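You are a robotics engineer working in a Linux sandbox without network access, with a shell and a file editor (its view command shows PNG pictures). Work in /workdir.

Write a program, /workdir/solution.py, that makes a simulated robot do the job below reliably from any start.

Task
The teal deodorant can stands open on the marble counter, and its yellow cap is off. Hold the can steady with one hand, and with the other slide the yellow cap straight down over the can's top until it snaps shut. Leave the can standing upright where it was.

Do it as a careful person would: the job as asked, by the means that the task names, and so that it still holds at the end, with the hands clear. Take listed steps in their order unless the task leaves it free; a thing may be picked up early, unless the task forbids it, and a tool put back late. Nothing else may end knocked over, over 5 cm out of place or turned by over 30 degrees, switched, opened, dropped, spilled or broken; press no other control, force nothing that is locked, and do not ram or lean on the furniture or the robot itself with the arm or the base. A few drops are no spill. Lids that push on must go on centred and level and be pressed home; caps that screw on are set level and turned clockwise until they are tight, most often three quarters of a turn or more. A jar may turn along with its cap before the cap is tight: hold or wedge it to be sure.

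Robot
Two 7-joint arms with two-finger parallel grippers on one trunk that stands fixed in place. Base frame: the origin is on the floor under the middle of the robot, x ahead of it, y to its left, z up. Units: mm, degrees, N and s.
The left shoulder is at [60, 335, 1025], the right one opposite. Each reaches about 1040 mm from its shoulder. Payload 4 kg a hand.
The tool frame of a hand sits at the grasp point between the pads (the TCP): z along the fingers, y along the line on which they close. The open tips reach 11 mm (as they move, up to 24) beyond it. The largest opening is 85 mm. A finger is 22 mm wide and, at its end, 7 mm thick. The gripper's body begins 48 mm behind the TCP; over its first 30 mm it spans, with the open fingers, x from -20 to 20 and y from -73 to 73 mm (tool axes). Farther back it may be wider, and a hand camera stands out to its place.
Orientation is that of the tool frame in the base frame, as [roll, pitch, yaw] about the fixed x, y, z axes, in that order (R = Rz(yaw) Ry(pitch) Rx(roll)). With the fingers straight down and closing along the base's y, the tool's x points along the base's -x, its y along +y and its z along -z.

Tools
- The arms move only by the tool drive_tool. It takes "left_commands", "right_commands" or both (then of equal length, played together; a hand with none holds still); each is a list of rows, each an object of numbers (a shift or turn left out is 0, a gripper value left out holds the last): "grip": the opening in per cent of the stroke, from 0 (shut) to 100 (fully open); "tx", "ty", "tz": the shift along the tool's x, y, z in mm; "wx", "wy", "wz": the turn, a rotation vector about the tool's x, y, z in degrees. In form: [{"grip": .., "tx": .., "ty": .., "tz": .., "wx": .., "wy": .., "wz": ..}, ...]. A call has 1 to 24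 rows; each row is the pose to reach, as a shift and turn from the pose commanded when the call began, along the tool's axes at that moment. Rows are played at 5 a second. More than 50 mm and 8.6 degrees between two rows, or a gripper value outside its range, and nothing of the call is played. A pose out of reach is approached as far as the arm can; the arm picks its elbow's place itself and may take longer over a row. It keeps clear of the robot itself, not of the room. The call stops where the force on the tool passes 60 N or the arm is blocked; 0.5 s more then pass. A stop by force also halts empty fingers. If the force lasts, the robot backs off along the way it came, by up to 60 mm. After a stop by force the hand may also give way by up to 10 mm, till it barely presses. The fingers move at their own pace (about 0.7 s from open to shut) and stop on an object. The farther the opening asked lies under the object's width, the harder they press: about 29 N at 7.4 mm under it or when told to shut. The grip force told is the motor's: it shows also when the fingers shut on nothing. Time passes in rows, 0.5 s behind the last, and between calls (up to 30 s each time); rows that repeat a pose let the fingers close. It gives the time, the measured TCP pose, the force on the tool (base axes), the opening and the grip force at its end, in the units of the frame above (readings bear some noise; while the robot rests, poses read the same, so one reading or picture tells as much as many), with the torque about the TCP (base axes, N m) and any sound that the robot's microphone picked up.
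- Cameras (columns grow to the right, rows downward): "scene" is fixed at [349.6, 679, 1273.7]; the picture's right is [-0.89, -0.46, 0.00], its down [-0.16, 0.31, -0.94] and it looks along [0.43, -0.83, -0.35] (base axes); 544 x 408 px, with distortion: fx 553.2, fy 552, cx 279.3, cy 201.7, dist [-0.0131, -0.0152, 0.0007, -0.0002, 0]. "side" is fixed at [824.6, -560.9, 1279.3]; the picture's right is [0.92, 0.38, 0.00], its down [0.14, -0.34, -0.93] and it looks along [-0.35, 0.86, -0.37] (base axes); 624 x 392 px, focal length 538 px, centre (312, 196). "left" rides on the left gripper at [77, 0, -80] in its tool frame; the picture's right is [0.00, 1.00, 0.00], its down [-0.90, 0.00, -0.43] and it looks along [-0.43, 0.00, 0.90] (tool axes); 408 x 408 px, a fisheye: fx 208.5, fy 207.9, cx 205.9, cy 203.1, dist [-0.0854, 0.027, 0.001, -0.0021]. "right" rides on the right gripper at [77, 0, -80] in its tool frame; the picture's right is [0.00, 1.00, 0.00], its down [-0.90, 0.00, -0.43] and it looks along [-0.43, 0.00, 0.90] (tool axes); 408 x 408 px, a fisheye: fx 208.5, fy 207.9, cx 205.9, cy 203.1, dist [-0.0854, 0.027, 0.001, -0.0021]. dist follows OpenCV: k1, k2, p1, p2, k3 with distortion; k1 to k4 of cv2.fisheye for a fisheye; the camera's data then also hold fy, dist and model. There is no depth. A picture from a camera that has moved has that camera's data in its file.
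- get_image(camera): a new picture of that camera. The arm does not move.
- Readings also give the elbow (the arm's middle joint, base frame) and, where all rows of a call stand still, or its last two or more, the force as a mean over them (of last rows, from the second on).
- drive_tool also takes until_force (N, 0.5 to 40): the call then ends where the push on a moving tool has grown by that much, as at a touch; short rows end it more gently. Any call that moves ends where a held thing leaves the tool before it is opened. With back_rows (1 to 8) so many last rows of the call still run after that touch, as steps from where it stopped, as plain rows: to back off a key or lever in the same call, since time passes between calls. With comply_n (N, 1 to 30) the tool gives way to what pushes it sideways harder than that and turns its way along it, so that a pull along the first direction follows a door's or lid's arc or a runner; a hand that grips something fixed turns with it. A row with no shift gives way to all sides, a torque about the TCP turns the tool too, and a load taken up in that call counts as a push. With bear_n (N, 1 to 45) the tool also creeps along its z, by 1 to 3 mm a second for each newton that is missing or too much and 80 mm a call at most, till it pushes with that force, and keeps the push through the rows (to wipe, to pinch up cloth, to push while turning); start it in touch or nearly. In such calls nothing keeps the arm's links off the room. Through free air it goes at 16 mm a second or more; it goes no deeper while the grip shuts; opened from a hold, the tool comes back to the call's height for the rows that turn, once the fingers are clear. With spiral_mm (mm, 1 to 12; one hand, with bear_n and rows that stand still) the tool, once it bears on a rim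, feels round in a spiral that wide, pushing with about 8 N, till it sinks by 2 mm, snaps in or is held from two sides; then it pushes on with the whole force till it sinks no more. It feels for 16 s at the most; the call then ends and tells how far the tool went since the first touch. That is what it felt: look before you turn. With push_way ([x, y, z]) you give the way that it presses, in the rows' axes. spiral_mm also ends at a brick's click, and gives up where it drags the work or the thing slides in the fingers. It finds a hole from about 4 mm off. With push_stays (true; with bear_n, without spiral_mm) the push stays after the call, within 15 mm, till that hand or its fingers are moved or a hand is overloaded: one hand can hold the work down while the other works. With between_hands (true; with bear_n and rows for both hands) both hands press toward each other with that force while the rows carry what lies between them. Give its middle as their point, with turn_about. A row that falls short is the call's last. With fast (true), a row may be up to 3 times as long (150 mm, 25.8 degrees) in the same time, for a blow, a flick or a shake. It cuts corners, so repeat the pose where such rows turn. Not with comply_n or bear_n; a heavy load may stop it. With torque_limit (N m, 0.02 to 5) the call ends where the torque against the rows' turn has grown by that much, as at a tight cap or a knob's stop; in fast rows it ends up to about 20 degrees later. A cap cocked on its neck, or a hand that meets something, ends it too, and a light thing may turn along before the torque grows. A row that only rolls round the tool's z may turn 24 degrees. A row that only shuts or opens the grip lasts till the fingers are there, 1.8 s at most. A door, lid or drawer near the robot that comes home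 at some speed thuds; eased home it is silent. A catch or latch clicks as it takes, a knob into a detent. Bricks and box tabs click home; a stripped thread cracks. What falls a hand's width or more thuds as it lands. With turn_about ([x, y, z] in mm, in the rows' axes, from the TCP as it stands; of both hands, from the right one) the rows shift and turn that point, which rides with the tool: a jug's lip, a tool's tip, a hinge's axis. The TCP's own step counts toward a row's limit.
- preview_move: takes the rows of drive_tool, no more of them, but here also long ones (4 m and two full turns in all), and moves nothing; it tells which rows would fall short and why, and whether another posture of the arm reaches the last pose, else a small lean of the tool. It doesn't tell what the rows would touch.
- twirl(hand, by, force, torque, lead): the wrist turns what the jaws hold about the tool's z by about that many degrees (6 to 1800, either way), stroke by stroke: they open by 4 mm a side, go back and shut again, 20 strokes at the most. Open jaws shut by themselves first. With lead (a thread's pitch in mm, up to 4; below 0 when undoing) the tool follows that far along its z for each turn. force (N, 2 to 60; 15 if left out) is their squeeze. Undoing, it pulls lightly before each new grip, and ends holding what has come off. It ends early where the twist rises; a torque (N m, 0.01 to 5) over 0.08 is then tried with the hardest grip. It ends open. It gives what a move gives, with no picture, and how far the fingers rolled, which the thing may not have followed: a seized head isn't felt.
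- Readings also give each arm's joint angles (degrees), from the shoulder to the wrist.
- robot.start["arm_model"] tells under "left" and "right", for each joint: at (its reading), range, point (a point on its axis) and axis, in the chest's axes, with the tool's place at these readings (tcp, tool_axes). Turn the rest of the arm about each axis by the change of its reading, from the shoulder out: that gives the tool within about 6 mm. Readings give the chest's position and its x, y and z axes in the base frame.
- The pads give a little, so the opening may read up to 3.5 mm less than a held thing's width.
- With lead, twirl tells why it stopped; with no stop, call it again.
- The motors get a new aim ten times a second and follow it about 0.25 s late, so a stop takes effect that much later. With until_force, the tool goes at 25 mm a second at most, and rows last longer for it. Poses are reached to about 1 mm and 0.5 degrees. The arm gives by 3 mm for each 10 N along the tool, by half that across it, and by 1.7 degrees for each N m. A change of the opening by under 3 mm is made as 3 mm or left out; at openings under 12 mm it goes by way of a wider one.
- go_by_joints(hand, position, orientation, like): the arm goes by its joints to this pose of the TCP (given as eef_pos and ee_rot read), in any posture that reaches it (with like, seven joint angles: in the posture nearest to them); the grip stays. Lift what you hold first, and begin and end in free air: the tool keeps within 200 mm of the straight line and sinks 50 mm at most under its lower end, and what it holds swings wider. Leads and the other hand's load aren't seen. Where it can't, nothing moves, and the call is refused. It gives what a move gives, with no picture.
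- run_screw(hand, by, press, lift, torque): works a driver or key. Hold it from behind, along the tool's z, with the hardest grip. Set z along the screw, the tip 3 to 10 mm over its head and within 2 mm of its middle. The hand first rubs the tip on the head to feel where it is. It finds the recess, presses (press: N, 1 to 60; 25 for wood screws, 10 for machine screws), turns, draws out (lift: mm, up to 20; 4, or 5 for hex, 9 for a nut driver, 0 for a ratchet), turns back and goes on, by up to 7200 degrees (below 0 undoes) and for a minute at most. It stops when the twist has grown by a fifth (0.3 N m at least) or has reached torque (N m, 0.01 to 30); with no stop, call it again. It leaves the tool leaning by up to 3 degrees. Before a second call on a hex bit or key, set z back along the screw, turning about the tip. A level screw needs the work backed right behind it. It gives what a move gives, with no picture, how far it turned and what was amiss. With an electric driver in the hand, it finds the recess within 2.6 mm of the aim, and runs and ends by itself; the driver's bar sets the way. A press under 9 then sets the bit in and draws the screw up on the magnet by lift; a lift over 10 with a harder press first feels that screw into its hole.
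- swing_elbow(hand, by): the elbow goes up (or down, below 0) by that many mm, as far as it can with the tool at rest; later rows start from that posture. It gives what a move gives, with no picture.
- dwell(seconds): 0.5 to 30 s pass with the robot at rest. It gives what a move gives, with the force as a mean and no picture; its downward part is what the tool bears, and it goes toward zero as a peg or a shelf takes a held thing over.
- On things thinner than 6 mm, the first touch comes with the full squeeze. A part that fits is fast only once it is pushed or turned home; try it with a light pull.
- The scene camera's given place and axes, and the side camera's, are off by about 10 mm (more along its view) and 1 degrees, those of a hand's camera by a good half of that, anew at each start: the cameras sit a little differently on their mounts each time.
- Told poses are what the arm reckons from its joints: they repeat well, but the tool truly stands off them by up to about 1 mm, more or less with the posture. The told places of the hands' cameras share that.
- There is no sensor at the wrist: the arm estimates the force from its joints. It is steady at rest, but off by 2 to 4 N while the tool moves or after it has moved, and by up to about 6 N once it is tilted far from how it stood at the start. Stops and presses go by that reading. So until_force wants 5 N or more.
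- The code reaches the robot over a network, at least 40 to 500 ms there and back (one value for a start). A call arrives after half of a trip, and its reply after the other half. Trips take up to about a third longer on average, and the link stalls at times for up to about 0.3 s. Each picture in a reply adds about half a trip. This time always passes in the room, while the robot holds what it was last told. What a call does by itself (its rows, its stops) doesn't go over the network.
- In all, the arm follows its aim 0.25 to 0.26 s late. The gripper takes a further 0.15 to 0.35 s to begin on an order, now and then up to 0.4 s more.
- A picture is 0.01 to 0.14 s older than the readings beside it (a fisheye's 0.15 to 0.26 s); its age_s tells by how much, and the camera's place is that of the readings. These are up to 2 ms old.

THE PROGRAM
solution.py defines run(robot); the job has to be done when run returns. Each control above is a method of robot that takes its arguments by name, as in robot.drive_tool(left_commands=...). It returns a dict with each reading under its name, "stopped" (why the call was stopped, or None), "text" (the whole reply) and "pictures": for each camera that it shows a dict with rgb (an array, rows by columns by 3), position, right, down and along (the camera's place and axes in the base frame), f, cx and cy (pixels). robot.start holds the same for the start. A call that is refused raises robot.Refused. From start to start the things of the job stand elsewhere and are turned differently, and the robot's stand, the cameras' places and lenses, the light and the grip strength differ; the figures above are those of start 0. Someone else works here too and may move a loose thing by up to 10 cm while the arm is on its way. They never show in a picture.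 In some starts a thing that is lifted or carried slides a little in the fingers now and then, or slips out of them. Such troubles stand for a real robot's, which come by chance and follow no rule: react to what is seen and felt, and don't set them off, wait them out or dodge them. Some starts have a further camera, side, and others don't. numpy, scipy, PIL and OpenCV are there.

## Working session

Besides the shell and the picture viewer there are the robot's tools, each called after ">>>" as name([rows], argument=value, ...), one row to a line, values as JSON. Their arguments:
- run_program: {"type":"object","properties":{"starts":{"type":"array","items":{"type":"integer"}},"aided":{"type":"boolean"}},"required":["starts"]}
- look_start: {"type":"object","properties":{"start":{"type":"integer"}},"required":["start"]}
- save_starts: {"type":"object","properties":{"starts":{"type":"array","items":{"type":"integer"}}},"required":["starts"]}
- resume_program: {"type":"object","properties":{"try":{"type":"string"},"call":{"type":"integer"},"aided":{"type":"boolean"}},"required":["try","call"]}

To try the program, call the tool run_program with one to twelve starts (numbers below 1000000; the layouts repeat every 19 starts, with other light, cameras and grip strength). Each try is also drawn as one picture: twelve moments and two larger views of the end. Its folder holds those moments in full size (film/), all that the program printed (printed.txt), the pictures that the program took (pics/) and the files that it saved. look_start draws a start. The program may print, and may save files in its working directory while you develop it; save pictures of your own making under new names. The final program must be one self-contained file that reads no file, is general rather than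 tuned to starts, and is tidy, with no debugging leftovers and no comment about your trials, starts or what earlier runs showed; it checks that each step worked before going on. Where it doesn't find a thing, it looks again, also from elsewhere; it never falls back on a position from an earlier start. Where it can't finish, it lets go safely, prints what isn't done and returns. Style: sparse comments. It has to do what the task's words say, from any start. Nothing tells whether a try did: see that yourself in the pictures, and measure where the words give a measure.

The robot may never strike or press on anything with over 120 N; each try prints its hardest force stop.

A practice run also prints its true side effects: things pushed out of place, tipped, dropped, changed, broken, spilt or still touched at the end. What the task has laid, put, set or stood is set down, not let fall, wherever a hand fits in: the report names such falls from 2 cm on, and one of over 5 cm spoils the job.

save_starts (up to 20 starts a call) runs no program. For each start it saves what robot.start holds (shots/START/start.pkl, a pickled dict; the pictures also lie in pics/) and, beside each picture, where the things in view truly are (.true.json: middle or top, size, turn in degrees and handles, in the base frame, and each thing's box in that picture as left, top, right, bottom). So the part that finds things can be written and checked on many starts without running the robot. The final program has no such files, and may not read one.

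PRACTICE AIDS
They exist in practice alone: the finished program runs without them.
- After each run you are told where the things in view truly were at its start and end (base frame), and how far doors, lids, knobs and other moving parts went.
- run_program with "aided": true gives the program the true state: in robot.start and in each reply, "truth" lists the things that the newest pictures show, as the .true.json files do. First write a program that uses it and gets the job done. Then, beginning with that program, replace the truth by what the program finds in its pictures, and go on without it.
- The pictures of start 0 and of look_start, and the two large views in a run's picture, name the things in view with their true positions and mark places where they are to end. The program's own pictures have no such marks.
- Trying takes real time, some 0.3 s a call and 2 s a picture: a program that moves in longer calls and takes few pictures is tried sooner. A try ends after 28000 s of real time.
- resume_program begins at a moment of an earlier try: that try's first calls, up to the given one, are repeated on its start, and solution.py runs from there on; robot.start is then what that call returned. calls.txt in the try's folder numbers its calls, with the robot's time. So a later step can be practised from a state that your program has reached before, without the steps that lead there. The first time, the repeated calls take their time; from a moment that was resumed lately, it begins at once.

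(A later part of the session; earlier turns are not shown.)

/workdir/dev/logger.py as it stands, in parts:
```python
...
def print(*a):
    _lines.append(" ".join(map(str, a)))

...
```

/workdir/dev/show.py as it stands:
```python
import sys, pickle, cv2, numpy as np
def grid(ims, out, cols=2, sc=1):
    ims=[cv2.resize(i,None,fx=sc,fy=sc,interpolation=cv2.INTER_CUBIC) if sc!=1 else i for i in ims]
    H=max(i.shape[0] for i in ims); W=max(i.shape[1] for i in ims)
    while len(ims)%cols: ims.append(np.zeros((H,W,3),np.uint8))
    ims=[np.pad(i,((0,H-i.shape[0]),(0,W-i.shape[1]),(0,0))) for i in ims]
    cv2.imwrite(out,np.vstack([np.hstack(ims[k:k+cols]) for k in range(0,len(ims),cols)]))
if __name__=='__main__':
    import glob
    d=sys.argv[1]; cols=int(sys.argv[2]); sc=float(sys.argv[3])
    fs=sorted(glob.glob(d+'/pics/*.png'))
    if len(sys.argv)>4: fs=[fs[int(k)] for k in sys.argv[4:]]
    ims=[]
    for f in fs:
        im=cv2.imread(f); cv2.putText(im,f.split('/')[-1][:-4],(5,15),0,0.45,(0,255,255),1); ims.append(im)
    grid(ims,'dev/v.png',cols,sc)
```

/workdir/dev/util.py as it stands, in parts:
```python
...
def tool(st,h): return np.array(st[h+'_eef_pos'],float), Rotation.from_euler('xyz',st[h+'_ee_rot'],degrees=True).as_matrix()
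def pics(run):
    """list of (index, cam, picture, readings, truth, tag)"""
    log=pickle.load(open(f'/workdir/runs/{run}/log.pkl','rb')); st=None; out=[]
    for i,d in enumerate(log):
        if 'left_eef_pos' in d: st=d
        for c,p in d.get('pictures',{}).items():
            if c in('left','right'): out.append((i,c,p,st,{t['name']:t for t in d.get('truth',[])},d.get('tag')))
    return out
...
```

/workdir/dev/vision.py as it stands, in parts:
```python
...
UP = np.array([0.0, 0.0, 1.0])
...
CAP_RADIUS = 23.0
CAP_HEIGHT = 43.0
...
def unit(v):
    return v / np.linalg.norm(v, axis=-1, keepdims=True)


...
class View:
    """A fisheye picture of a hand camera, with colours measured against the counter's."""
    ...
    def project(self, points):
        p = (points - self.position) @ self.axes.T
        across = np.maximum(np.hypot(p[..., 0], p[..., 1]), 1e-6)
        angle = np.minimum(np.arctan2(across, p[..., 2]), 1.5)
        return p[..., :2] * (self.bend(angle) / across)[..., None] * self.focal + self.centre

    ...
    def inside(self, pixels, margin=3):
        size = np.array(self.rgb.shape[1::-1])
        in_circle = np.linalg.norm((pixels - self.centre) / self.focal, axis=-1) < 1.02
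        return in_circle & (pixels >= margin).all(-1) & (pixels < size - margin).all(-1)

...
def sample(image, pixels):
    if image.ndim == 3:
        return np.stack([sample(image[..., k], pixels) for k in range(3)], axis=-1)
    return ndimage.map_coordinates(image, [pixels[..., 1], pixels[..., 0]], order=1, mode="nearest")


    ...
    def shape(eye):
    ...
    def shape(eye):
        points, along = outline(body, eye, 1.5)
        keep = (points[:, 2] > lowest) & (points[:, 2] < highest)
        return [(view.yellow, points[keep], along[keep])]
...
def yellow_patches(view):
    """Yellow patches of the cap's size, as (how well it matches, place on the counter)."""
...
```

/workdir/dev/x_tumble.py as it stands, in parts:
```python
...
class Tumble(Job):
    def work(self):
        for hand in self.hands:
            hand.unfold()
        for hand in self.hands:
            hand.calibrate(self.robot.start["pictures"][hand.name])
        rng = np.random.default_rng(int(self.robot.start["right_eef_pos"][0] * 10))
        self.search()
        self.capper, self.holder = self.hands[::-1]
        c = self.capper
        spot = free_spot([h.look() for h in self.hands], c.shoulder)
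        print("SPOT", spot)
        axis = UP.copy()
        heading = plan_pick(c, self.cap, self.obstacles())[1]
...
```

View /workdir/dev/v.png

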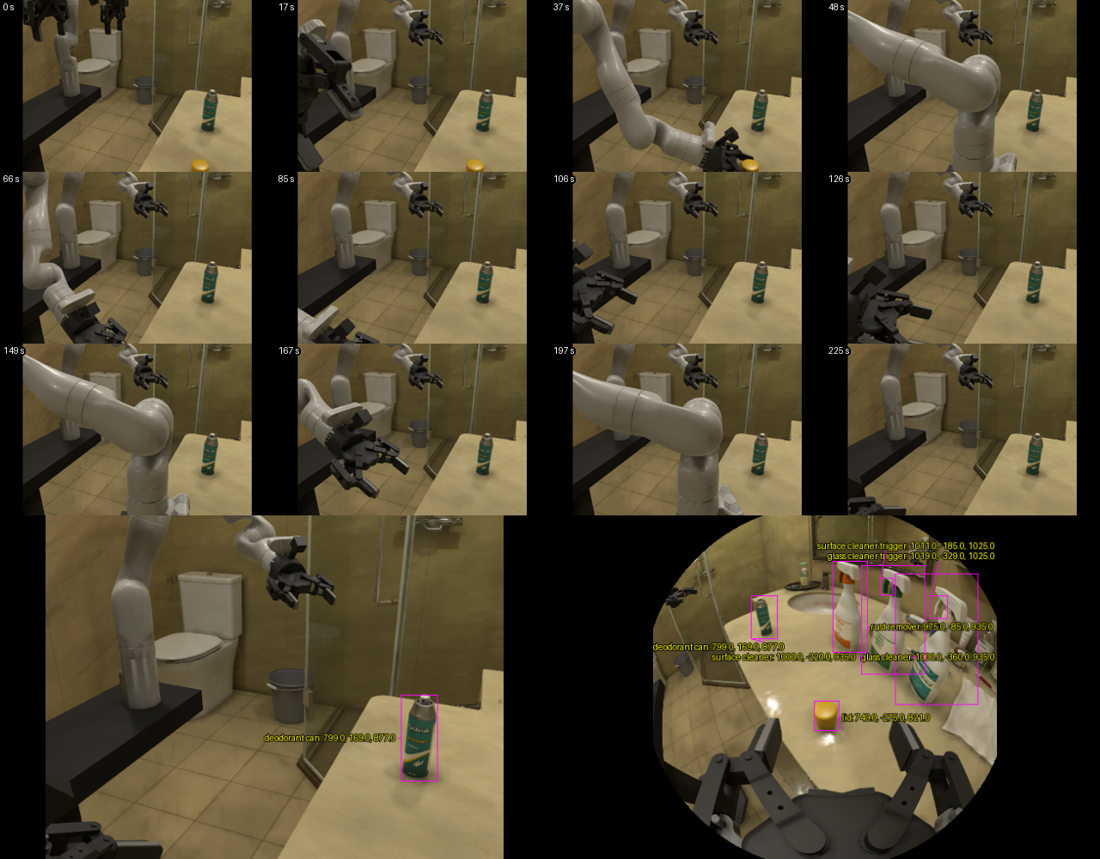

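```bash
cd /workdir/dev && cat > elb.py <<'EOF'
from util import *
np.set_printoptions(precision=0,suppress=True,linewidth=200)
for f in sorted(glob.glob(f'/workdir/runs/{sys.argv[1]}_start*/log.pkl'),key=lambda f:int(f.split('start')[-1].split('/')[0])):
    log=pickle.load(open(f,'rb'))
    lid=next((t['centre'] for d in log for t in d.get('truth',[]) if t['name']=='lid'),None)
    s=f.split('/')[-2]+f' cap {lid}'
    for h,sg in (('right',-1),('left',1)):
        d=max((d for d in log if 'right_eef_pos' in d),key=lambda d:sg*d[h+'_elbow'][1])
        s+=f" | {h[0]} {np.array(d[h+'_elbow'])} {d['tag'][-28:]}"
    print(s)
EOF
python elb.py 01[01]; python - <<'EOF'
import pickle,glob
seen={}
for f in glob.glob('/workdir/runs/01[0-3]_start*/log.pkl'):
    for d in pickle.load(open(f,'rb')):
        for t in d.get('truth',[]):
            if 'linen' in t['name'] or 'towel' in t['name'] or 'door' in t['name']: seen.setdefault((t['name'],tuple(t['centre'])),(f.split('/')[-2],t))
for k,v in sorted(seen.items()): print(v)
EOF
```

```text
010_start19 cap [710.0, -80.0, 821.0] | r [ 143. -449. 1420.] attempt>search>move>go | l [ 386.  529. 1201.] pt>hold_can>close_in>move>go
010_start20 cap [760.0, -80.0, 821.0] | r [ 428. -460. 1182.] empt>let_go>back_off>move>go | l [ 160.  427. 1422.] unfold>move>go
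010_start22 cap [810.0, -80.0, 821.0] | r [ 161. -425. 1422.] unfold>move>go | l [ 412.  488. 1192.] pt>hold_can>close_in>move>go
010_start23 cap [810.0, -80.0, 821.0] | r [ 161. -425. 1422.] unfold>move>go | l [ 161.  427. 1421.] unfold>move>go
010_start24 cap [760.0, -80.0, 821.0] | r [ 162. -426. 1422.] unfold>move>go | l [ 161.  424. 1422.] _run_code>unfold
010_start25 cap [760.0, -130.0, 821.0] | r [ 160. -427. 1422.] unfold>move>go | l [ 161.  425. 1422.] attempt>search>move>go
010_start26 cap [710.0, -80.0, 821.0] | r [ 161. -425. 1422.] unfold>move>go | l [ 162.  423. 1422.] _run_code>unfold
010_start27 cap [760.0, -130.0, 821.0] | r [ 161. -426. 1422.] unfold>move>go | l [ 160.  426. 1422.] unfold>move>go
010_start29 cap [810.0, -30.0, 821.0] | r [ 161. -425. 1422.] attempt>search>move>go | l [ 442.  451. 1152.] pt>hold_can>close_in>move>go
010_start31 cap [760.0, -30.0, 821.0] | r [ 305. -565. 1274.] pt>hold_can>close_in>move>go | l [ 161.  427. 1422.] attempt>take_cap>move>go
010_start33 cap [810.0, -80.0, 821.0] | r [  77. -721. 1180.] attempt>search>move>go | l [  76.  720. 1184.] attempt>search>move>go
010_start34 cap [760.0, -80.0, 821.0] | r [ 160. -426. 1422.] unfold>move>go | l [ 415.  492. 1182.] pt>hold_can>close_in>move>go
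011_start35 cap [760.0, -80.0, 821.0] | r [ 159. -426. 1422.] _run_code>unfold | l [ 254.  702. 1061.] release_cap>withdraw>move>go
011_start36 cap [760.0, -80.0, 821.0] | r [ 161. -426. 1422.] attempt>search>move>go | l [ 290.  681. 1060.] release_cap>withdraw>move>go
011_start37 cap [760.0, -130.0, 821.0] | r [ 162. -424. 1422.] attempt>search>move>go | l [ 413.  504. 1173.] pt>hold_can>close_in>move>go
011_start38 cap [710.0, -80.0, 821.0] | r [ 156. -435. 1421.] attempt>search>move>go | l [ 379.  543. 1197.] pt>hold_can>close_in>move>go
011_start39 cap [760.0, -80.0, 821.0] | r [ 190. -491. 1391.] start | l [ 162.  426. 1422.] attempt>search>move>go
011_start40 cap [810.0, -80.0, 821.0] | r [ 162. -425. 1422.] unfold>move>go | l [ 160.  426. 1422.] _run_code>unfold
011_start41 cap [810.0, -80.0, 821.0] | r [ 162. -424. 1422.] attempt>search>move>go | l [ 412.  487. 1193.] pt>hold_can>close_in>move>go
011_start42 cap [810.0, -80.0, 821.0] | r [ 161. -425. 1422.] attempt>search>move>go | l [ 162.  425. 1422.] attempt>search>move>go
011_start43 cap [760.0, -80.0, 821.0] | r [ 160. -427. 1422.] attempt>search>move>go | l [ 161.  425. 1422.] _run_code>unfold
011_start44 cap [760.0, -130.0, 821.0] | r [ 161. -424. 1422.] unfold>move>go | l [ 160.  425. 1422.] attempt>search>move>go
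011_start45 cap [710.0, -80.0, 821.0] | r [ 164. -426. 1421.] attempt>search>move>go | l [ 162.  428. 1421.] attempt>search>move>go
011_start46 cap [760.0, -130.0, 821.0] | r [ 159. -426. 1422.] _run_code>unfold | l [ 161.  425. 1422.] unfold>move>go
('010_start19', {'name': 'left towel ring', 'centre': [754.0, 644.0, 657.0], 'handles': [[754.0, 644.0, 581.0]], 'moves': 'turns', 'axis': [0.0, 1.0, 0.0], 'pivot': [754.0, 644.0, 733.0], 'now': 0.0, 'shut_open': [0.0, 90.0]})
('011_start37', {'name': 'left towel ring', 'centre': [804.0, 594.0, 657.0], 'handles': [[804.0, 594.0, 581.0]], 'moves': 'turns', 'axis': [0.0, 1.0, 0.0], 'pivot': [804.0, 594.0, 733.0], 'now': 0.0, 'shut_open': [0.0, 90.0]})
('011_start35', {'name': 'left towel ring', 'centre': [804.0, 644.0, 657.0], 'handles': [[804.0, 644.0, 581.0]], 'moves': 'turns', 'axis': [0.0, 1.0, 0.0], 'pivot': [804.0, 644.0, 733.0], 'now': 0.0, 'shut_open': [0.0, 90.0]})
('013_start0', {'name': 'right towel ring', 'centre': [498.0, -640.0, 657.0], 'handles': [[498.0, -640.0, 581.0]], 'moves': 'turns', 'axis': [0.0, 1.0, 0.0], 'pivot': [498.0, -640.0, 733.0], 'now': 0.0, 'shut_open': [0.0, 90.0]})
('013_start17', {'name': 'right towel ring', 'centre': [548.0, -640.0, 657.0], 'handles': [[548.0, -640.0, 581.0]], 'moves': 'turns', 'axis': [0.0, 1.0, 0.0], 'pivot': [548.0, -640.0, 733.0], 'now': 0.0, 'shut_open': [0.0, 90.0]})
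('013_start3', {'name': 'right towel ring', 'centre': [598.0, -640.0, 657.0], 'handles': [[598.0, -640.0, 581.0]], 'moves': 'turns', 'axis': [0.0, 1.0, 0.0], 'pivot': [598.0, -640.0, 733.0], 'now': 0.0, 'shut_open': [0.0, 90.0]})
```

```bash
cd /workdir/dev && cat > t10.py <<'EOF'
from util import *
import vision as V
ims=[]
for run in ('013_start3','013_start17'):
    for i,c,p,st,T,tag in pics(run):
        if i>20 and 'lid' in T and tag.endswith('look') and c=='right':
            v=V.View(p); ce=np.array(T['lid']['centre']); px=v.project(ce); d=np.linalg.norm(ce-v.position)
            r=int(208*42/d); u,w=np.rint(px).astype(int)
            im=cv2.copyMakeBorder(p['rgb'][...,::-1],60,60,60,60,0)[w+60-r:w+60+r,u+60-r:u+60+r]
            im=cv2.resize(im,(150,150),interpolation=cv2.INTER_CUBIC)
            cv2.putText(im,f"{i} t{T['lid']['tilt']} d{d:.0f}",(2,12),0,0.4,(255,255,255),1)
            ims.append(im)
while len(ims)%7: ims.append(ims[0]*0)
cv2.imwrite('v.png',np.vstack([np.hstack(ims[k:k+7]) for k in range(0,len(ims),7)]))
EOF
python t10.py
```

```text
(no output)
```

View /workdir/dev/v.png

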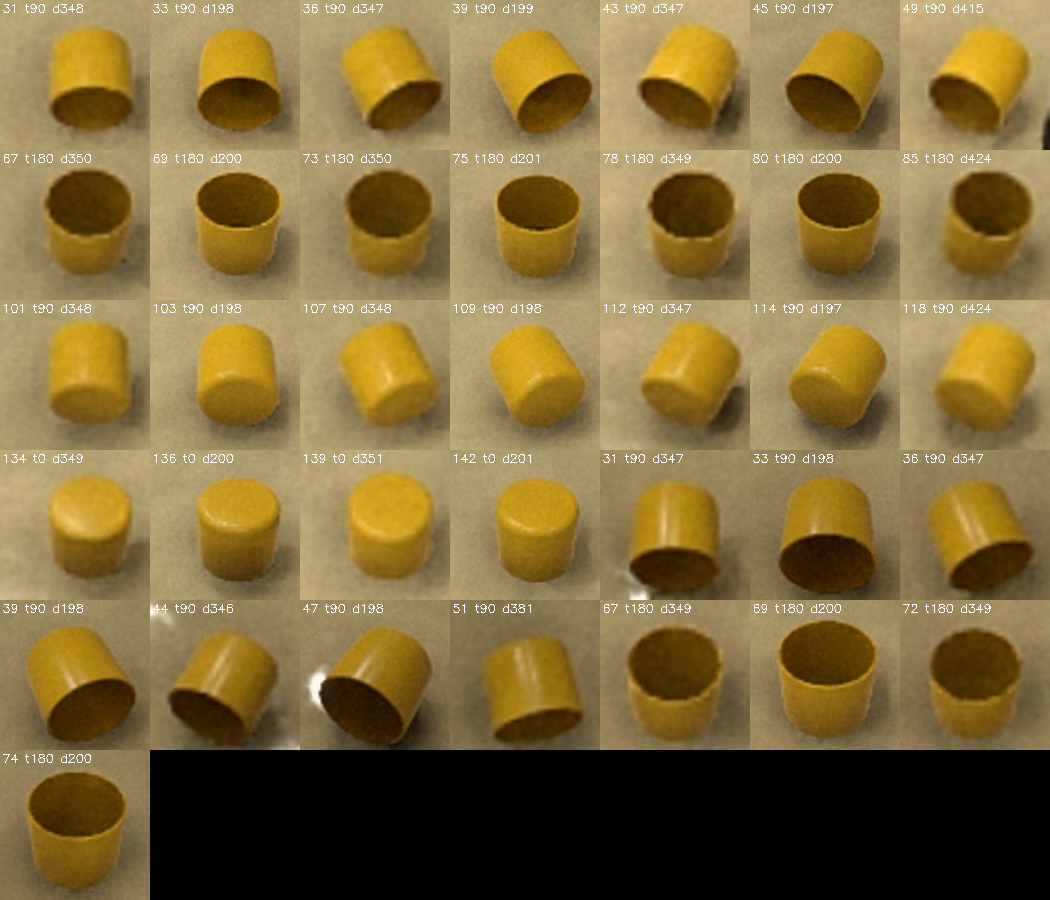

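```bash
cd /workdir/dev && python - <<'EOF'
from util import *
np.set_printoptions(precision=0,suppress=True,linewidth=200)
for run,h in (('011_start35','left'),('010_start33','right')):
    log=pickle.load(open(f'/workdir/runs/{run}/log.pkl','rb')); print(run); last=None
    for i,d in enumerate(log):
        if 'right_eef_pos' in d and (last is None or np.linalg.norm(np.array(d[h+'_elbow'])-last)>25) and (h=='left' or i>48 and i<64):
            last=np.array(d[h+'_elbow'])
            p,R=tool(d,h); w=p-309*R[:,2]
            print(i,d['tag'][-25:],p,'head',round(np.degrees(np.arctan2(R[1,2],R[0,2]))),'reach',round(np.linalg.norm(w-[60,335 if h=='left' else -335,1025])),'elbow',last,np.array(d[h+'_joint angles']))
print({k:[j['range'] for j in v['joints']] if 'joints' in v else list(v)[:9] for k,v in log[0]['arm_model'].items() if k=='left'})
EOF
cat > t11.py <<'EOF'
from util import *
from vision import *
import time
ATTITUDES = np.array([UP, -UP] + [(np.cos(a), np.sin(a), 0.0) for a in np.radians(np.arange(0, 360, 10))])
def cap_shading(eye, rays, axis):
    """How bright a cap with its middle at the origin looks along these rays: lit from above, dark inside."""
    eye_along, rays_along = eye @ axis, rays @ axis + 1e-9
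    eye_across, rays_across = eye - eye_along * axis, rays - rays_along[..., None] * axis
    square = (rays_across ** 2).sum(-1) + 1e-9
    nearest = -(rays_across @ eye_across) / square
    chord = np.sqrt(np.maximum(nearest ** 2 - (eye_across @ eye_across - CAP_RADIUS ** 2) / square, 0))
    middle, half = -eye_along / rays_along, CAP_HEIGHT / 2 / np.abs(rays_along)
    hit = np.maximum(nearest - chord, middle - half) < np.minimum(nearest + chord, middle + half)
    wall = 0.65 + 0.35 * (eye_across[2] + (nearest - chord) * rays_across[..., 2]) / CAP_RADIUS
    end = 0.65 + 0.35 * axis[2] if eye_along > 0 else 0.35
    return hit * np.where(middle - half > nearest - chord, end, wall)
def attitude_scores(view, place):
    eye = view.position - place - CAP_HEIGHT / 2 * UP
    across = unit(np.cross(UP, eye))
    steps = np.arange(-45, 45.1, 1.5)
    plane = steps[:, None, None] * unit(np.cross(eye, across)) + steps[:, None] * across
    seen = sample(view.colour[..., 0] - view.colour[..., 2], view.project(view.position - eye + plane)).astype(np.float32)
    rays = unit(plane - eye)[6:-6, 6:-6]
    return np.array([cv2.matchTemplate(seen, cv2.GaussianBlur(cap_shading(eye, rays, axis).astype(np.float32), (0, 0), 1.0), cv2.TM_CCOEFF_NORMED).max() for axis in ATTITUDES])
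if __name__=='__main__':
  for run in sys.argv[1:]:
    for i,c,p,st,T,tag in pics(run):
        if 'lid' in T and i>0 and T['lid']['centre'][2]<826 and tag.endswith('look'):
            v=View(p); ce=np.array(T['lid']['centre']); d=np.linalg.norm(ce-v.position)
            P=[x for x in yellow_patches(v) if np.linalg.norm((x[1]-ce)[:2])<60]
            if not P: print(run,i,c,'no patch',round(d)); continue
            m,pl=max(P,key=lambda x:x[0]); s=attitude_scores(v,pl); k=s.argmax()
            print(run,i,c[0],round(d),'tilt',T['lid']['tilt'],'yaw',T['lid']['yaw'],'match %.2f'%m,'up %.3f inv %.3f lie %.3f'%(s[0],s[1],s[2:].max()),'->',['UP','INV'][k] if k<2 else (k-2)*10)
EOF
python t11.py 013_start3 013_start17 | cut -c10-
```

```text
011_start35
0 start [ 403.  221. 1094.] head -90 reach 523 elbow [ 202.  462. 1399.] [-40.  28. -89.  89.  28.  90. 131.]
1 _run_code>unfold [ 680.  430. 1125.] head 16 reach 468 elbow [ 151.  352. 1435.] [-10.  13.  -7. 102.  48.  15.  55.]
2 _run_code>unfold [ 540.  330. 1059.] head -40 reach 345 elbow [ 160.  424. 1423.] [-41.  19.  -6. 126.  91. -64. -38.]
13 attempt>take_cap>move>go [ 636.    2. 1010.] head -30 reach 392 elbow [ 255.  253. 1390.] [ 23.  30.  -8. 118.  -3. -36.   7.]
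16 take_cap>close_in>move>go [681. -30. 865.] head -30 reach 436 elbow [ 365.  189. 1278.] [ 26.  53.  -6. 109.  -2. -50.   6.]
19 take_cap>close_in>move>go [721. -55. 845.] head -30 reach 485 elbow [ 382.  177. 1249.] [ 26.  58.  -6.  99.  -2. -45.   6.]
22 take_cap>close_in>move>go [761. -79. 827.] head -30 reach 534 elbow [ 395.  164. 1218.] [ 27.  63.  -5.  89.  -2. -39.   6.]
26 n>bring_cap>carry>move>go [ 760.  -78. 1012.] head -30 reach 537 elbow [ 315.  201. 1333.] [ 28.  43.  -4.  88.  -5. -19.   8.]
27 n>bring_cap>carry>move>go [ 775.  347. 1010.] head -45 reach 565 elbow [ 292.  679. 1066.] [-55.  85. -99.  79.  55.  38.  34.]
42 attempt>lower_cap>move>go [797. 310. 997.] head -44 reach 568 elbow [ 319.  659. 1065.] [-50.  85. -97.  78.  59.  33.  31.]
44 attempt>lower_cap>go [847. 261. 997.] head -45 reach 605 elbow [ 370.  612. 1067.] [-41.  85. -96.  68.  58.  33.  32.]
50 attempt>lower_cap>go [846. 261. 984.] head -45 reach 594 elbow [ 365.  620. 1039.] [-42.  89. -96.  71.  59.  29.  34.]
62 attempt>press>go [846. 261. 952.] head -45 reach 593 elbow [ 364.  621. 1014.] [-42.  92. -96.  71.  59.  27.  37.]
69 cap>withdraw>rise>move>go [ 846.  261. 1010.] head -45 reach 599 elbow [ 365.  619. 1054.] [-42.  87. -97.  70.  58.  30.  34.]
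70 ease_cap>withdraw>move>go [ 738.  370. 1010.] head -45 reach 540 elbow [ 254.  702. 1061.] [ -61.   86. -100.   85.   55.   38.   34.]
010_start33
49 let_go>back_off>move>go [ 839.   -9. 1012.] head 30 reach 572 elbow [ 365. -274. 1310.] [ 11.  48. -12.  79.  26. -14. -13.]
52 attempt>search>move>go [ 539. -330. 1060.] head 40 reach 343 elbow [ 141. -453. 1419.] [-54.  21. -23. 126.  92. -57. -38.]
56 attempt>search>move>go [ 601. -190. 1110.] head 12 reach 422 elbow [ 124. -393. 1436.] [-39.  13. -65. 110.  60.  21. -58.]
60 attempt>search>move>go [ 620. -400. 1090.] head 20 reach 418 elbow [  99. -628. 1320.] [-80.  46. -91. 110.  62.  20. -17.]
{'left': ['at', 'range', 'point', 'axis', 'slides', 'tcp', 'tool_axes']}
3 11 l 636 tilt 0 yaw -90.0 match 0.96 up 0.959 inv 0.878 lie 0.957 -> UP
3 12 r 536 tilt 0 yaw -90.0 match 0.84 up 0.957 inv 0.824 lie 0.956 -> UP
3 13 l 637 tilt 0 yaw -90.0 match 0.95 up 0.957 inv 0.881 lie 0.955 -> UP
3 14 r 536 tilt 0 yaw -90.0 match 0.84 up 0.956 inv 0.824 lie 0.956 -> UP
3 31 r 348 tilt 90 yaw -86.0 match 0.93 up 0.957 inv 0.750 lie 0.965 -> 0
3 33 r 198 tilt 90 yaw -86.0 match 0.88 up 0.891 inv 0.689 lie 0.932 -> 0
3 36 r 347 tilt 90 yaw -86.0 match 0.92 up 0.911 inv 0.711 lie 0.968 -> 0
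3 39 r 199 tilt 90 yaw -86.0 match 0.88 up 0.863 inv 0.691 lie 0.949 -> 0
3 43 r 347 tilt 90 yaw -86.0 match 0.94 up 0.933 inv 0.718 lie 0.967 -> 0
3 45 r 197 tilt 90 yaw -86.0 match 0.88 up 0.878 inv 0.675 lie 0.945 -> 10
3 48 l 781 tilt 90 yaw -86.0 match 0.87 up 0.875 inv 0.902 lie 0.944 -> 0
3 49 r 415 tilt 90 yaw -86.0 match 0.93 up 0.954 inv 0.734 lie 0.968 -> 0
3 67 r 350 tilt 180 yaw -115.0 match 0.86 up 0.903 inv 0.933 lie 0.891 -> INV
3 69 r 200 tilt 180 yaw -115.0 match 0.86 up 0.882 inv 0.913 lie 0.860 -> INV
3 73 r 350 tilt 180 yaw -115.0 match 0.87 up 0.918 inv 0.928 lie 0.907 -> INV
3 75 r 201 tilt 180 yaw -115.0 match 0.86 up 0.886 inv 0.910 lie 0.864 -> INV
3 78 r 349 tilt 180 yaw -115.0 match 0.83 up 0.902 inv 0.920 lie 0.891 -> INV
3 80 r 200 tilt 180 yaw -115.0 match 0.85 up 0.884 inv 0.911 lie 0.863 -> INV
3 84 l 766 tilt 180 yaw -115.0 match 0.93 up 0.910 inv 0.942 lie 0.916 -> INV
3 85 r 424 tilt 180 yaw -115.0 match 0.84 up 0.904 inv 0.925 lie 0.898 -> INV
3 101 r 348 tilt 90 yaw -80.0 match 0.93 up 0.960 inv 0.809 lie 0.970 -> 190
3 103 r 198 tilt 90 yaw -80.0 match 0.88 up 0.914 inv 0.792 lie 0.951 -> 190
3 107 r 348 tilt 90 yaw -80.0 match 0.92 up 0.918 inv 0.795 lie 0.971 -> 190
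3 109 r 198 tilt 90 yaw -80.0 match 0.88 up 0.869 inv 0.764 lie 0.953 -> 190
3 112 r 347 tilt 90 yaw -80.0 match 0.91 up 0.920 inv 0.770 lie 0.966 -> 190
3 114 r 197 tilt 90 yaw -80.0 match 0.87 up 0.878 inv 0.750 lie 0.949 -> 190
3 117 l 764 tilt 90 yaw -80.0 match 0.79 up 0.889 inv 0.909 lie 0.947 -> 10
3 118 r 424 tilt 90 yaw -80.0 match 0.93 up 0.962 inv 0.800 lie 0.968 -> 190
3 134 r 349 tilt 0 yaw -24.0 match 0.78 up 0.960 inv 0.781 lie 0.948 -> UP
3 136 r 200 tilt 0 yaw -24.0 match 0.83 up 0.938 inv 0.752 lie 0.935 -> UP
3 139 r 351 tilt 0 yaw -24.0 match 0.87 up 0.968 inv 0.802 lie 0.953 -> UP
3 142 r 201 tilt 0 yaw -24.0 match 0.84 up 0.940 inv 0.778 lie 0.921 -> UP
17 11 l 613 tilt 0 yaw -90.0 match 0.84 up 0.945 inv 0.866 lie 0.953 -> 120
17 12 r 510 tilt 0 yaw -90.0 match 0.94 up 0.974 inv 0.811 lie 0.970 -> UP
17 13 l 613 tilt 0 yaw -90.0 match 0.83 up 0.944 inv 0.863 lie 0.954 -> 120
17 14 r 510 tilt 0 yaw -90.0 match 0.96 up 0.975 inv 0.807 lie 0.969 -> UP
17 31 r 347 tilt 90 yaw -45.0 match 0.99 up 0.920 inv 0.704 lie 0.941 -> 40
17 33 r 198 tilt 90 yaw -45.0 match 0.91 up 0.883 inv 0.591 lie 0.952 -> 50
17 36 r 347 tilt 90 yaw -45.0 match 0.97 up 0.907 inv 0.715 lie 0.954 -> 50
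17 39 r 198 tilt 90 yaw -45.0 match 0.92 up 0.881 inv 0.663 lie 0.944 -> 40
17 44 r 346 tilt 90 yaw -45.0 match 0.92 up 0.896 inv 0.681 lie 0.945 -> 50
17 47 r 198 tilt 90 yaw -45.0 match 0.94 up 0.857 inv 0.599 lie 0.893 -> 50
17 50 l 776 tilt 90 yaw -45.0 match 0.85 up 0.821 inv 0.880 lie 0.952 -> 30
17 51 r 381 tilt 90 yaw -45.0 match 0.96 up 0.900 inv 0.769 lie 0.949 -> 50
17 67 r 349 tilt 180 yaw -92.0 match 0.97 up 0.910 inv 0.931 lie 0.905 -> INV
17 69 r 200 tilt 180 yaw -92.0 match 0.91 up 0.848 inv 0.910 lie 0.831 -> INV
17 72 r 349 tilt 180 yaw -92.0 match 0.98 up 0.907 inv 0.951 lie 0.905 -> INV
17 74 r 200 tilt 180 yaw -92.0 match 0.90 up 0.860 inv 0.915 lie 0.845 -> INV
```

```bash
cd /workdir/dev && cat > t12.py <<'EOF'
from t11 import *
import os
def patch(view,place):
    eye = view.position - place - CAP_HEIGHT / 2 * UP
    across = unit(np.cross(UP, eye))
    steps = np.arange(-45, 45.1, 1.5)
    plane = steps[:, None, None] * unit(np.cross(eye, across)) + steps[:, None] * across
    return eye, plane, sample(view.colour, view.project(view.position - eye + plane)).astype(np.float32)
data=[]
for d in sorted(glob.glob('/workdir/runs/01[0-9]_start*')):
    run=d.split('/')[-1]; st0=None
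    for i,c,p,st,T,tag in pics(run):
        if 'lid' in T and i>0 and T['lid']['centre'][2]<826 and 'look' in tag[-5:] and 'watch' not in tag:
            v=View(p); ce=np.array(T['lid']['centre'])
            P=[x for x in yellow_patches(v) if np.linalg.norm((x[1]-ce)[:2])<60]
            if P:
                m,pl=max(P,key=lambda x:x[0])
                data.append(dict(run=run,i=i,cam=c,tag=tag,lid=T['lid'],match=m,patch=patch(v,pl)))
pickle.dump(data,open('/tmp/patches.pkl','wb')); print(len(data))
EOF
python t12.py; cat > t13.py <<'EOF'
from t11 import *
data=[d for d in pickle.load(open('/tmp/patches.pkl','rb')) if d['match']>0.5]
def scores(d,mode):
    eye,plane,col=d['patch']; seen=col[...,0]-col[...,2]; rays=unit(plane-eye)[6:-6,6:-6]; out=[]
    for axis in ATTITUDES:
        m=cap_shading(eye,rays,axis).astype(np.float32); blur=max(0.7,np.linalg.norm(eye)/208/1.5*0.9)
        t=cv2.GaussianBlur(m,(0,0),blur)
        r=cv2.matchTemplate(seen,t,cv2.TM_CCOEFF_NORMED); y,x=np.unravel_index(r.argmax(),r.shape)
        core=cv2.GaussianBlur((m>0).astype(np.float32),(0,0),blur+0.7)>0.97
        s=seen[y:y+49,x:x+49]; L=col[y:y+49,x:x+49,:2].sum(2)
        out.append([r.max(),np.corrcoef(s[core],t[core])[0,1],np.corrcoef(L[core],t[core])[0,1]])
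    return np.array(out)
for d in data: d['s']=scores(d,0)
pickle.dump(data,open('/tmp/scores.pkl','wb'))
EOF
time python t13.py; cat > t14.py <<'EOF'
from t11 import *
np.set_printoptions(precision=3,suppress=True,linewidth=200)
data=pickle.load(open('/tmp/scores.pkl','rb'))
for name,f in (('total',lambda s:s[:,0]),('core',lambda s:s[:,1]),('coreL',lambda s:s[:,2]),('mix',lambda s:s[:,0]*4+s[:,2])):
    print(name)
    for lo,hi in ((0,170),(170,260),(260,400),(400,600),(600,1000)):
        row=[]
        for tilt in (0,90,180):
            m=[]
            for d in data:
                if abs(d['lid']['tilt']-tilt)<10 and lo<np.linalg.norm(d['patch'][0])<hi:
                    s=f(d['s']); m.append(s[0]-s[1:].max())
            row.append(f"t{tilt} n{len(m)} {np.percentile(m,[0,5,50,100]) if m else ''}")
        print('  ',lo,hi,*row)
EOF
python t14.py
```

```text
519
total
   0 170 t0 n40 [-0.025  0.001  0.06   0.074] t90 n0  t180 n0 
   170 260 t0 n70 [-0.047  0.     0.032  0.048] t90 n9 [-0.088 -0.087 -0.07  -0.038] t180 n5 [-0.06  -0.059 -0.027 -0.021]
   260 400 t0 n165 [-0.058 -0.046  0.013  0.044] t90 n10 [-0.057 -0.055 -0.047 -0.008] t180 n5 [-0.044 -0.041 -0.021 -0.01 ]
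   400 600 t0 n118 [-0.043 -0.008  0.002  0.025] t90 n2 [-0.013 -0.013 -0.009 -0.006] t180 n1 [-0.024 -0.024 -0.024 -0.024]
   600 1000 t0 n46 [-0.039 -0.008 -0.001  0.009] t90 n3 [-0.12  -0.113 -0.057 -0.047] t180 n1 [-0.029 -0.029 -0.029 -0.029]
core
   0 170 t0 n40 [-0.085 -0.055 -0.014  0.064] t90 n0  t180 n0 
   170 260 t0 n70 [-0.284 -0.152 -0.051  0.001] t90 n9 [-0.296 -0.26  -0.145 -0.046] t180 n5 [-1.482 -1.476 -1.088 -1.006]
   260 400 t0 n165 [-0.56  -0.379 -0.206  0.035] t90 n10 [-0.185 -0.164 -0.07  -0.05 ] t180 n5 [-1.653 -1.618 -1.408 -1.23 ]
   400 600 t0 n118 [-0.451 -0.165 -0.031  0.002] t90 n2 [-0.062 -0.06  -0.039 -0.016] t180 n1 [-1.42 -1.42 -1.42 -1.42]
   600 1000 t0 n46 [-0.16  -0.145 -0.098 -0.016] t90 n3 [-0.439 -0.424 -0.286 -0.126] t180 n1 [-1.2 -1.2 -1.2 -1.2]
coreL
   0 170 t0 n40 [-0.008  0.012  0.043  0.068] t90 n0  t180 n0 
   170 260 t0 n70 [-0.105 -0.049  0.011  0.042] t90 n9 [-0.205 -0.183 -0.111 -0.004] t180 n5 [-1.758 -1.755 -1.506 -1.385]
   260 400 t0 n165 [-0.392 -0.167 -0.046  0.104] t90 n10 [-0.186 -0.174 -0.092 -0.024] t180 n5 [-1.876 -1.863 -1.813 -1.713]
   400 600 t0 n118 [-0.148 -0.046  0.011  0.037] t90 n2 [-0.069 -0.068 -0.054 -0.039] t180 n1 [-1.679 -1.679 -1.679 -1.679]
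   600 1000 t0 n46 [-0.157 -0.042 -0.002  0.023] t90 n3 [-0.406 -0.405 -0.389 -0.318] t180 n1 [-1.624 -1.624 -1.624 -1.624]
mix
   0 170 t0 n40 [-0.07   0.019  0.286  0.395] t90 n0  t180 n0 
   170 260 t0 n70 [-0.267  0.01   0.158  0.272] t90 n9 [-0.555 -0.523 -0.321 -0.231] t180 n5 [-2.    -1.991 -1.608 -1.479]
   260 400 t0 n165 [-0.57  -0.265 -0.025  0.247] t90 n10 [-0.387 -0.378 -0.243 -0.081] t180 n5 [-2.052 -2.026 -1.898 -1.784]
   400 600 t0 n118 [-0.219 -0.017  0.04   0.086] t90 n2 [-0.09  -0.085 -0.048 -0.006] t180 n1 [-1.777 -1.777 -1.777 -1.777]
   600 1000 t0 n46 [-0.274 -0.011  0.025  0.061] t90 n3 [-0.793 -0.776 -0.616 -0.587] t180 n1 [-1.738 -1.738 -1.738 -1.738]
real	0m10.477s
user	0m10.555s
sys	0m0.112s
```

```bash
cd /workdir/dev && cat > t15.py <<'EOF'
from t11 import *
data=[d for d in pickle.load(open('/tmp/scores.pkl','rb')) if d['lid']['tilt']<10]
f=lambda s:s[:,0]*4+s[:,2]
data.sort(key=lambda d:f(d['s'])[0]-f(d['s'])[1:].max())
ims=[]; cnt={}
for d in data:
    if cnt.get(d['run'],0)>=2: continue
    cnt[d['run']]=cnt.get(d['run'],0)+1
    eye,plane,col=d['patch']; s=f(d['s'])
    im=cv2.resize(np.clip(col[::-1,:,::-1]*[110,140,160],0,255).astype(np.uint8),(150,150),interpolation=cv2.INTER_CUBIC)
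    cv2.putText(im,f"{d['run'][9:]}#{d['i']} d{np.linalg.norm(eye):.0f} {s[0]-s[1:].max():.2f}",(2,12),0,0.4,(255,255,255),1)
    cv2.putText(im,f"{(s[1:].argmax()-1)*10-np.degrees(np.arctan2(eye[1],eye[0])):.0f}",(2,145),0,0.4,(255,255,255),1)
    ims.append(im)
    if len(ims)==28: break
cv2.imwrite('v.png',np.vstack([np.hstack(ims[k:k+7]) for k in range(0,len(ims),7)]))
EOF
python t15.py
```

```text
(no output)
```

View /workdir/dev/v.png

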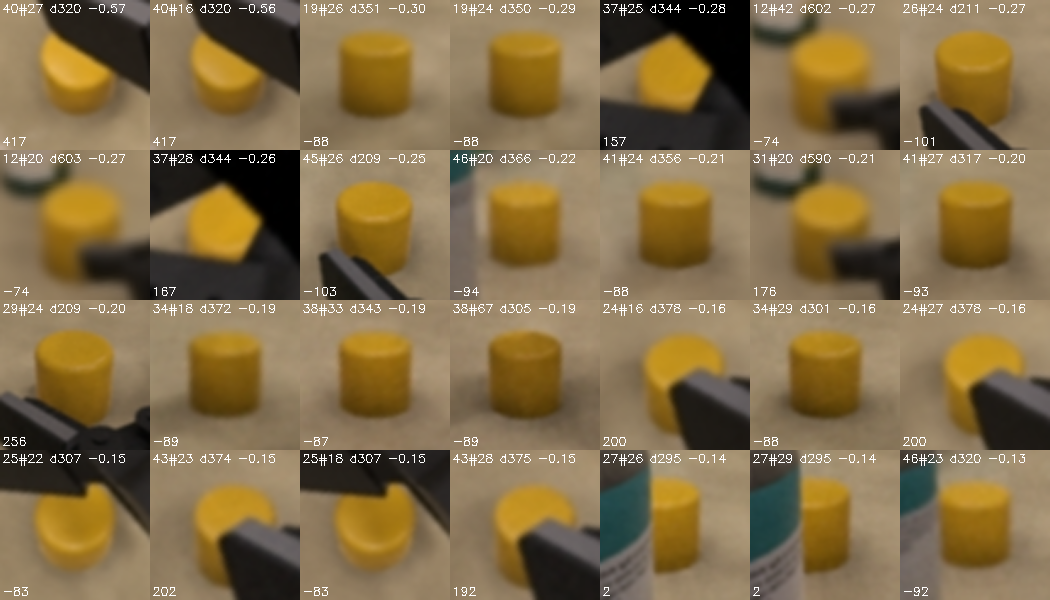

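```bash
cd /workdir/dev && cat > t16.py <<'EOF'
from t11 import *
np.set_printoptions(precision=3,suppress=True,linewidth=200)
data=[d for d in pickle.load(open('/tmp/patches.pkl','rb')) if d['match']>0.5]
def shade(eye, rays, axis, P):
    eye_along, rays_along = eye @ axis, rays @ axis + 1e-9
    eye_across, rays_across = eye - eye_along * axis, rays - rays_along[..., None] * axis
    square = (rays_across ** 2).sum(-1) + 1e-9
    nearest = -(rays_across @ eye_across) / square
    chord = np.sqrt(np.maximum(nearest ** 2 - (eye_across @ eye_across - CAP_RADIUS ** 2) / square, 0))
    middle, half = -eye_along / rays_along, CAP_HEIGHT / 2 / np.abs(rays_along)
    entry=np.maximum(nearest - chord, middle - half)
    hit = entry < np.minimum(nearest + chord, middle + half)
    on_end=middle - half > nearest - chord
    nz=np.where(on_end,axis[2],(eye_across[2] + entry * rays_across[..., 2]) / CAP_RADIUS)
    z=(eye[2]+entry*rays[...,2])/CAP_RADIUS
    return hit*np.where(on_end&(eye_along<0),P[2],1-P[0]-P[1]+P[0]*nz+P[1]*z)
def scores(d,P,w):
    eye,plane,col=d['patch']; seen=(col[...,0]-w*col[...,2]).astype(np.float32); rays=unit(plane-eye)[6:-6,6:-6]; out=[]
    for axis in ATTITUDES:
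        m=shade(eye,rays,axis,P).astype(np.float32)
        t=cv2.GaussianBlur(m,(0,0),max(0.7,np.linalg.norm(eye)/208/1.5*0.9))
        out.append(cv2.matchTemplate(seen,t,cv2.TM_CCOEFF_NORMED).max())
    return np.array(out)
pairs=[(a,b) for a,b in zip(data,data[1:]) if a['run']==b['run'] and b['i']==a['i']+1 and a['cam']=='left' and b['cam']=='right' and ('search' in a['tag'] or a['run'][:3]=='013')]
near=[d for d in data if ('take_cap' in d['tag'] or d['run'][:3]=='013') and 170<np.linalg.norm(d['patch'][0])<230]
for P,w in (((.35,0,.35),1),((.2,.15,.35),1),((.1,.15,.35),1),((.15,.1,.4),1),((.1,.1,.45),1),((.2,.15,.35),0.8)):
    print(P,w)
    for name,G in (('pairs',pairs),('near',[(d,) for d in near])):
        R={0:[],90:[],180:[]}
        for g in G:
            s=sum(-np.log(1-scores(d,P,w)**2) for d in g); R[int(round(g[0]['lid']['tilt']/90))*90].append((s[0]-s[1:].max(),s.max()/len(g)))
        print('   ',name,*[f"t{k} n{len(v)} {np.sort(np.array(v)[:,0])[[0,1,2,len(v)//2] if k==0 else [-1,len(v)//2]]} q{np.median(np.array(v)[:,1]):.2f}" for k,v in R.items() if v])
EOF
python t16.py
```

```text
(0.35, 0, 0.35) 1
    pairs t0 n39 [0.283 0.368 0.375 0.882] q2.95 t90 n3 [-1.083 -1.338] q2.82 t180 n1 [-0.994 -0.994] q2.47
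    near t0 n51 [-0.011  0.02   0.212  0.888] q2.98 t90 n9 [-0.274 -0.728] q2.19 t180 n5 [-0.183 -0.235] q1.69
(0.2, 0.15, 0.35) 1
    pairs t0 n39 [1.016 1.019 1.073 1.544] q3.39 t90 n3 [-0.807 -1.025] q2.82 t180 n1 [-0.733 -0.733] q2.61
    near t0 n51 [0.137 0.2   0.316 1.117] q3.32 t90 n9 [-0.281 -0.705] q2.19 t180 n5 [-0.021 -0.094] q1.77
(0.1, 0.15, 0.35) 1
    pairs t0 n39 [0.755 0.946 0.98  1.548] q3.36 t90 n3 [-1.    -1.374] q2.92 t180 n1 [0.547 0.547] q2.60
    near t0 n51 [-0.031  0.008  0.237  1.117] q3.17 t90 n9 [-0.387 -0.743] q2.16 t180 n5 [0.323 0.265] q1.90
(0.15, 0.1, 0.4) 1
    pairs t0 n39 [0.665 0.76  0.789 1.392] q3.27 t90 n3 [-1.097 -1.621] q3.01 t180 n1 [-0.107 -0.107] q2.57
    near t0 n51 [-0.093 -0.035  0.16   1.089] q3.13 t90 n9 [-0.389 -0.794] q2.21 t180 n5 [0.105 0.051] q1.81
(0.1, 0.1, 0.45) 1
    pairs t0 n39 [0.614 0.723 0.754 1.316] q3.14 t90 n3 [-1.219 -1.781] q3.06 t180 n1 [0.029 0.029] q2.70
    near t0 n51 [-0.199 -0.099  0.043  0.951] q2.96 t90 n9 [-0.362 -0.831] q2.13 t180 n5 [0.12  0.066] q1.87
(0.2, 0.15, 0.35) 0.8
    pairs t0 n39 [0.615 0.88  0.897 1.318] q3.22 t90 n3 [-1.534 -2.179] q3.15 t180 n1 [-2.473 -2.473] q2.99
    near t0 n51 [-0.078  0.021  0.202  1.187] q3.19 t90 n9 [-0.421 -0.773] q2.13 t180 n5 [-0.584 -0.698] q1.91
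```

```bash
cd /workdir/dev && python - <<'EOF'
import pickle,numpy as np,cv2
log=pickle.load(open('/workdir/runs/013_start3/log.pkl','rb'))
p=log[0]['pictures']['scene']
x,y=np.meshgrid(np.arange(1300,-500,-3.),np.arange(1700,200,-3.),indexing='ij')
P=np.stack([x,y,0*x],-1)-np.array(p['position'])
c=P@np.array([p['right'],p['down'],p['along']]).T
u=c[...,0]/c[...,2]*p['f']+p['cx']; v=c[...,1]/c[...,2]*p['f']+p['cy']
im=cv2.remap(p['rgb'][...,::-1],u.astype('f4'),v.astype('f4'),cv2.INTER_LINEAR)
for gx in range(-400,1300,200): cv2.putText(im,str(gx),(0,int((1300-gx)/3)),0,0.35,(255,255,255)); cv2.line(im,(0,int((1300-gx)/3)),(500,int((1300-gx)/3)),(90,90,90))
for gy in range(400,1700,200): cv2.putText(im,str(gy),(int((1700-gy)/3),590),0,0.35,(255,255,255)); cv2.line(im,(int((1700-gy)/3),0),(int((1700-gy)/3),600),(90,90,90))
a=p['rgb'][...,::-1]; a=cv2.copyMakeBorder(a,0,600-a.shape[0],0,0,0)
cv2.imwrite('v.png',np.hstack([im,a]))
EOF
```

```text
(no output)
```

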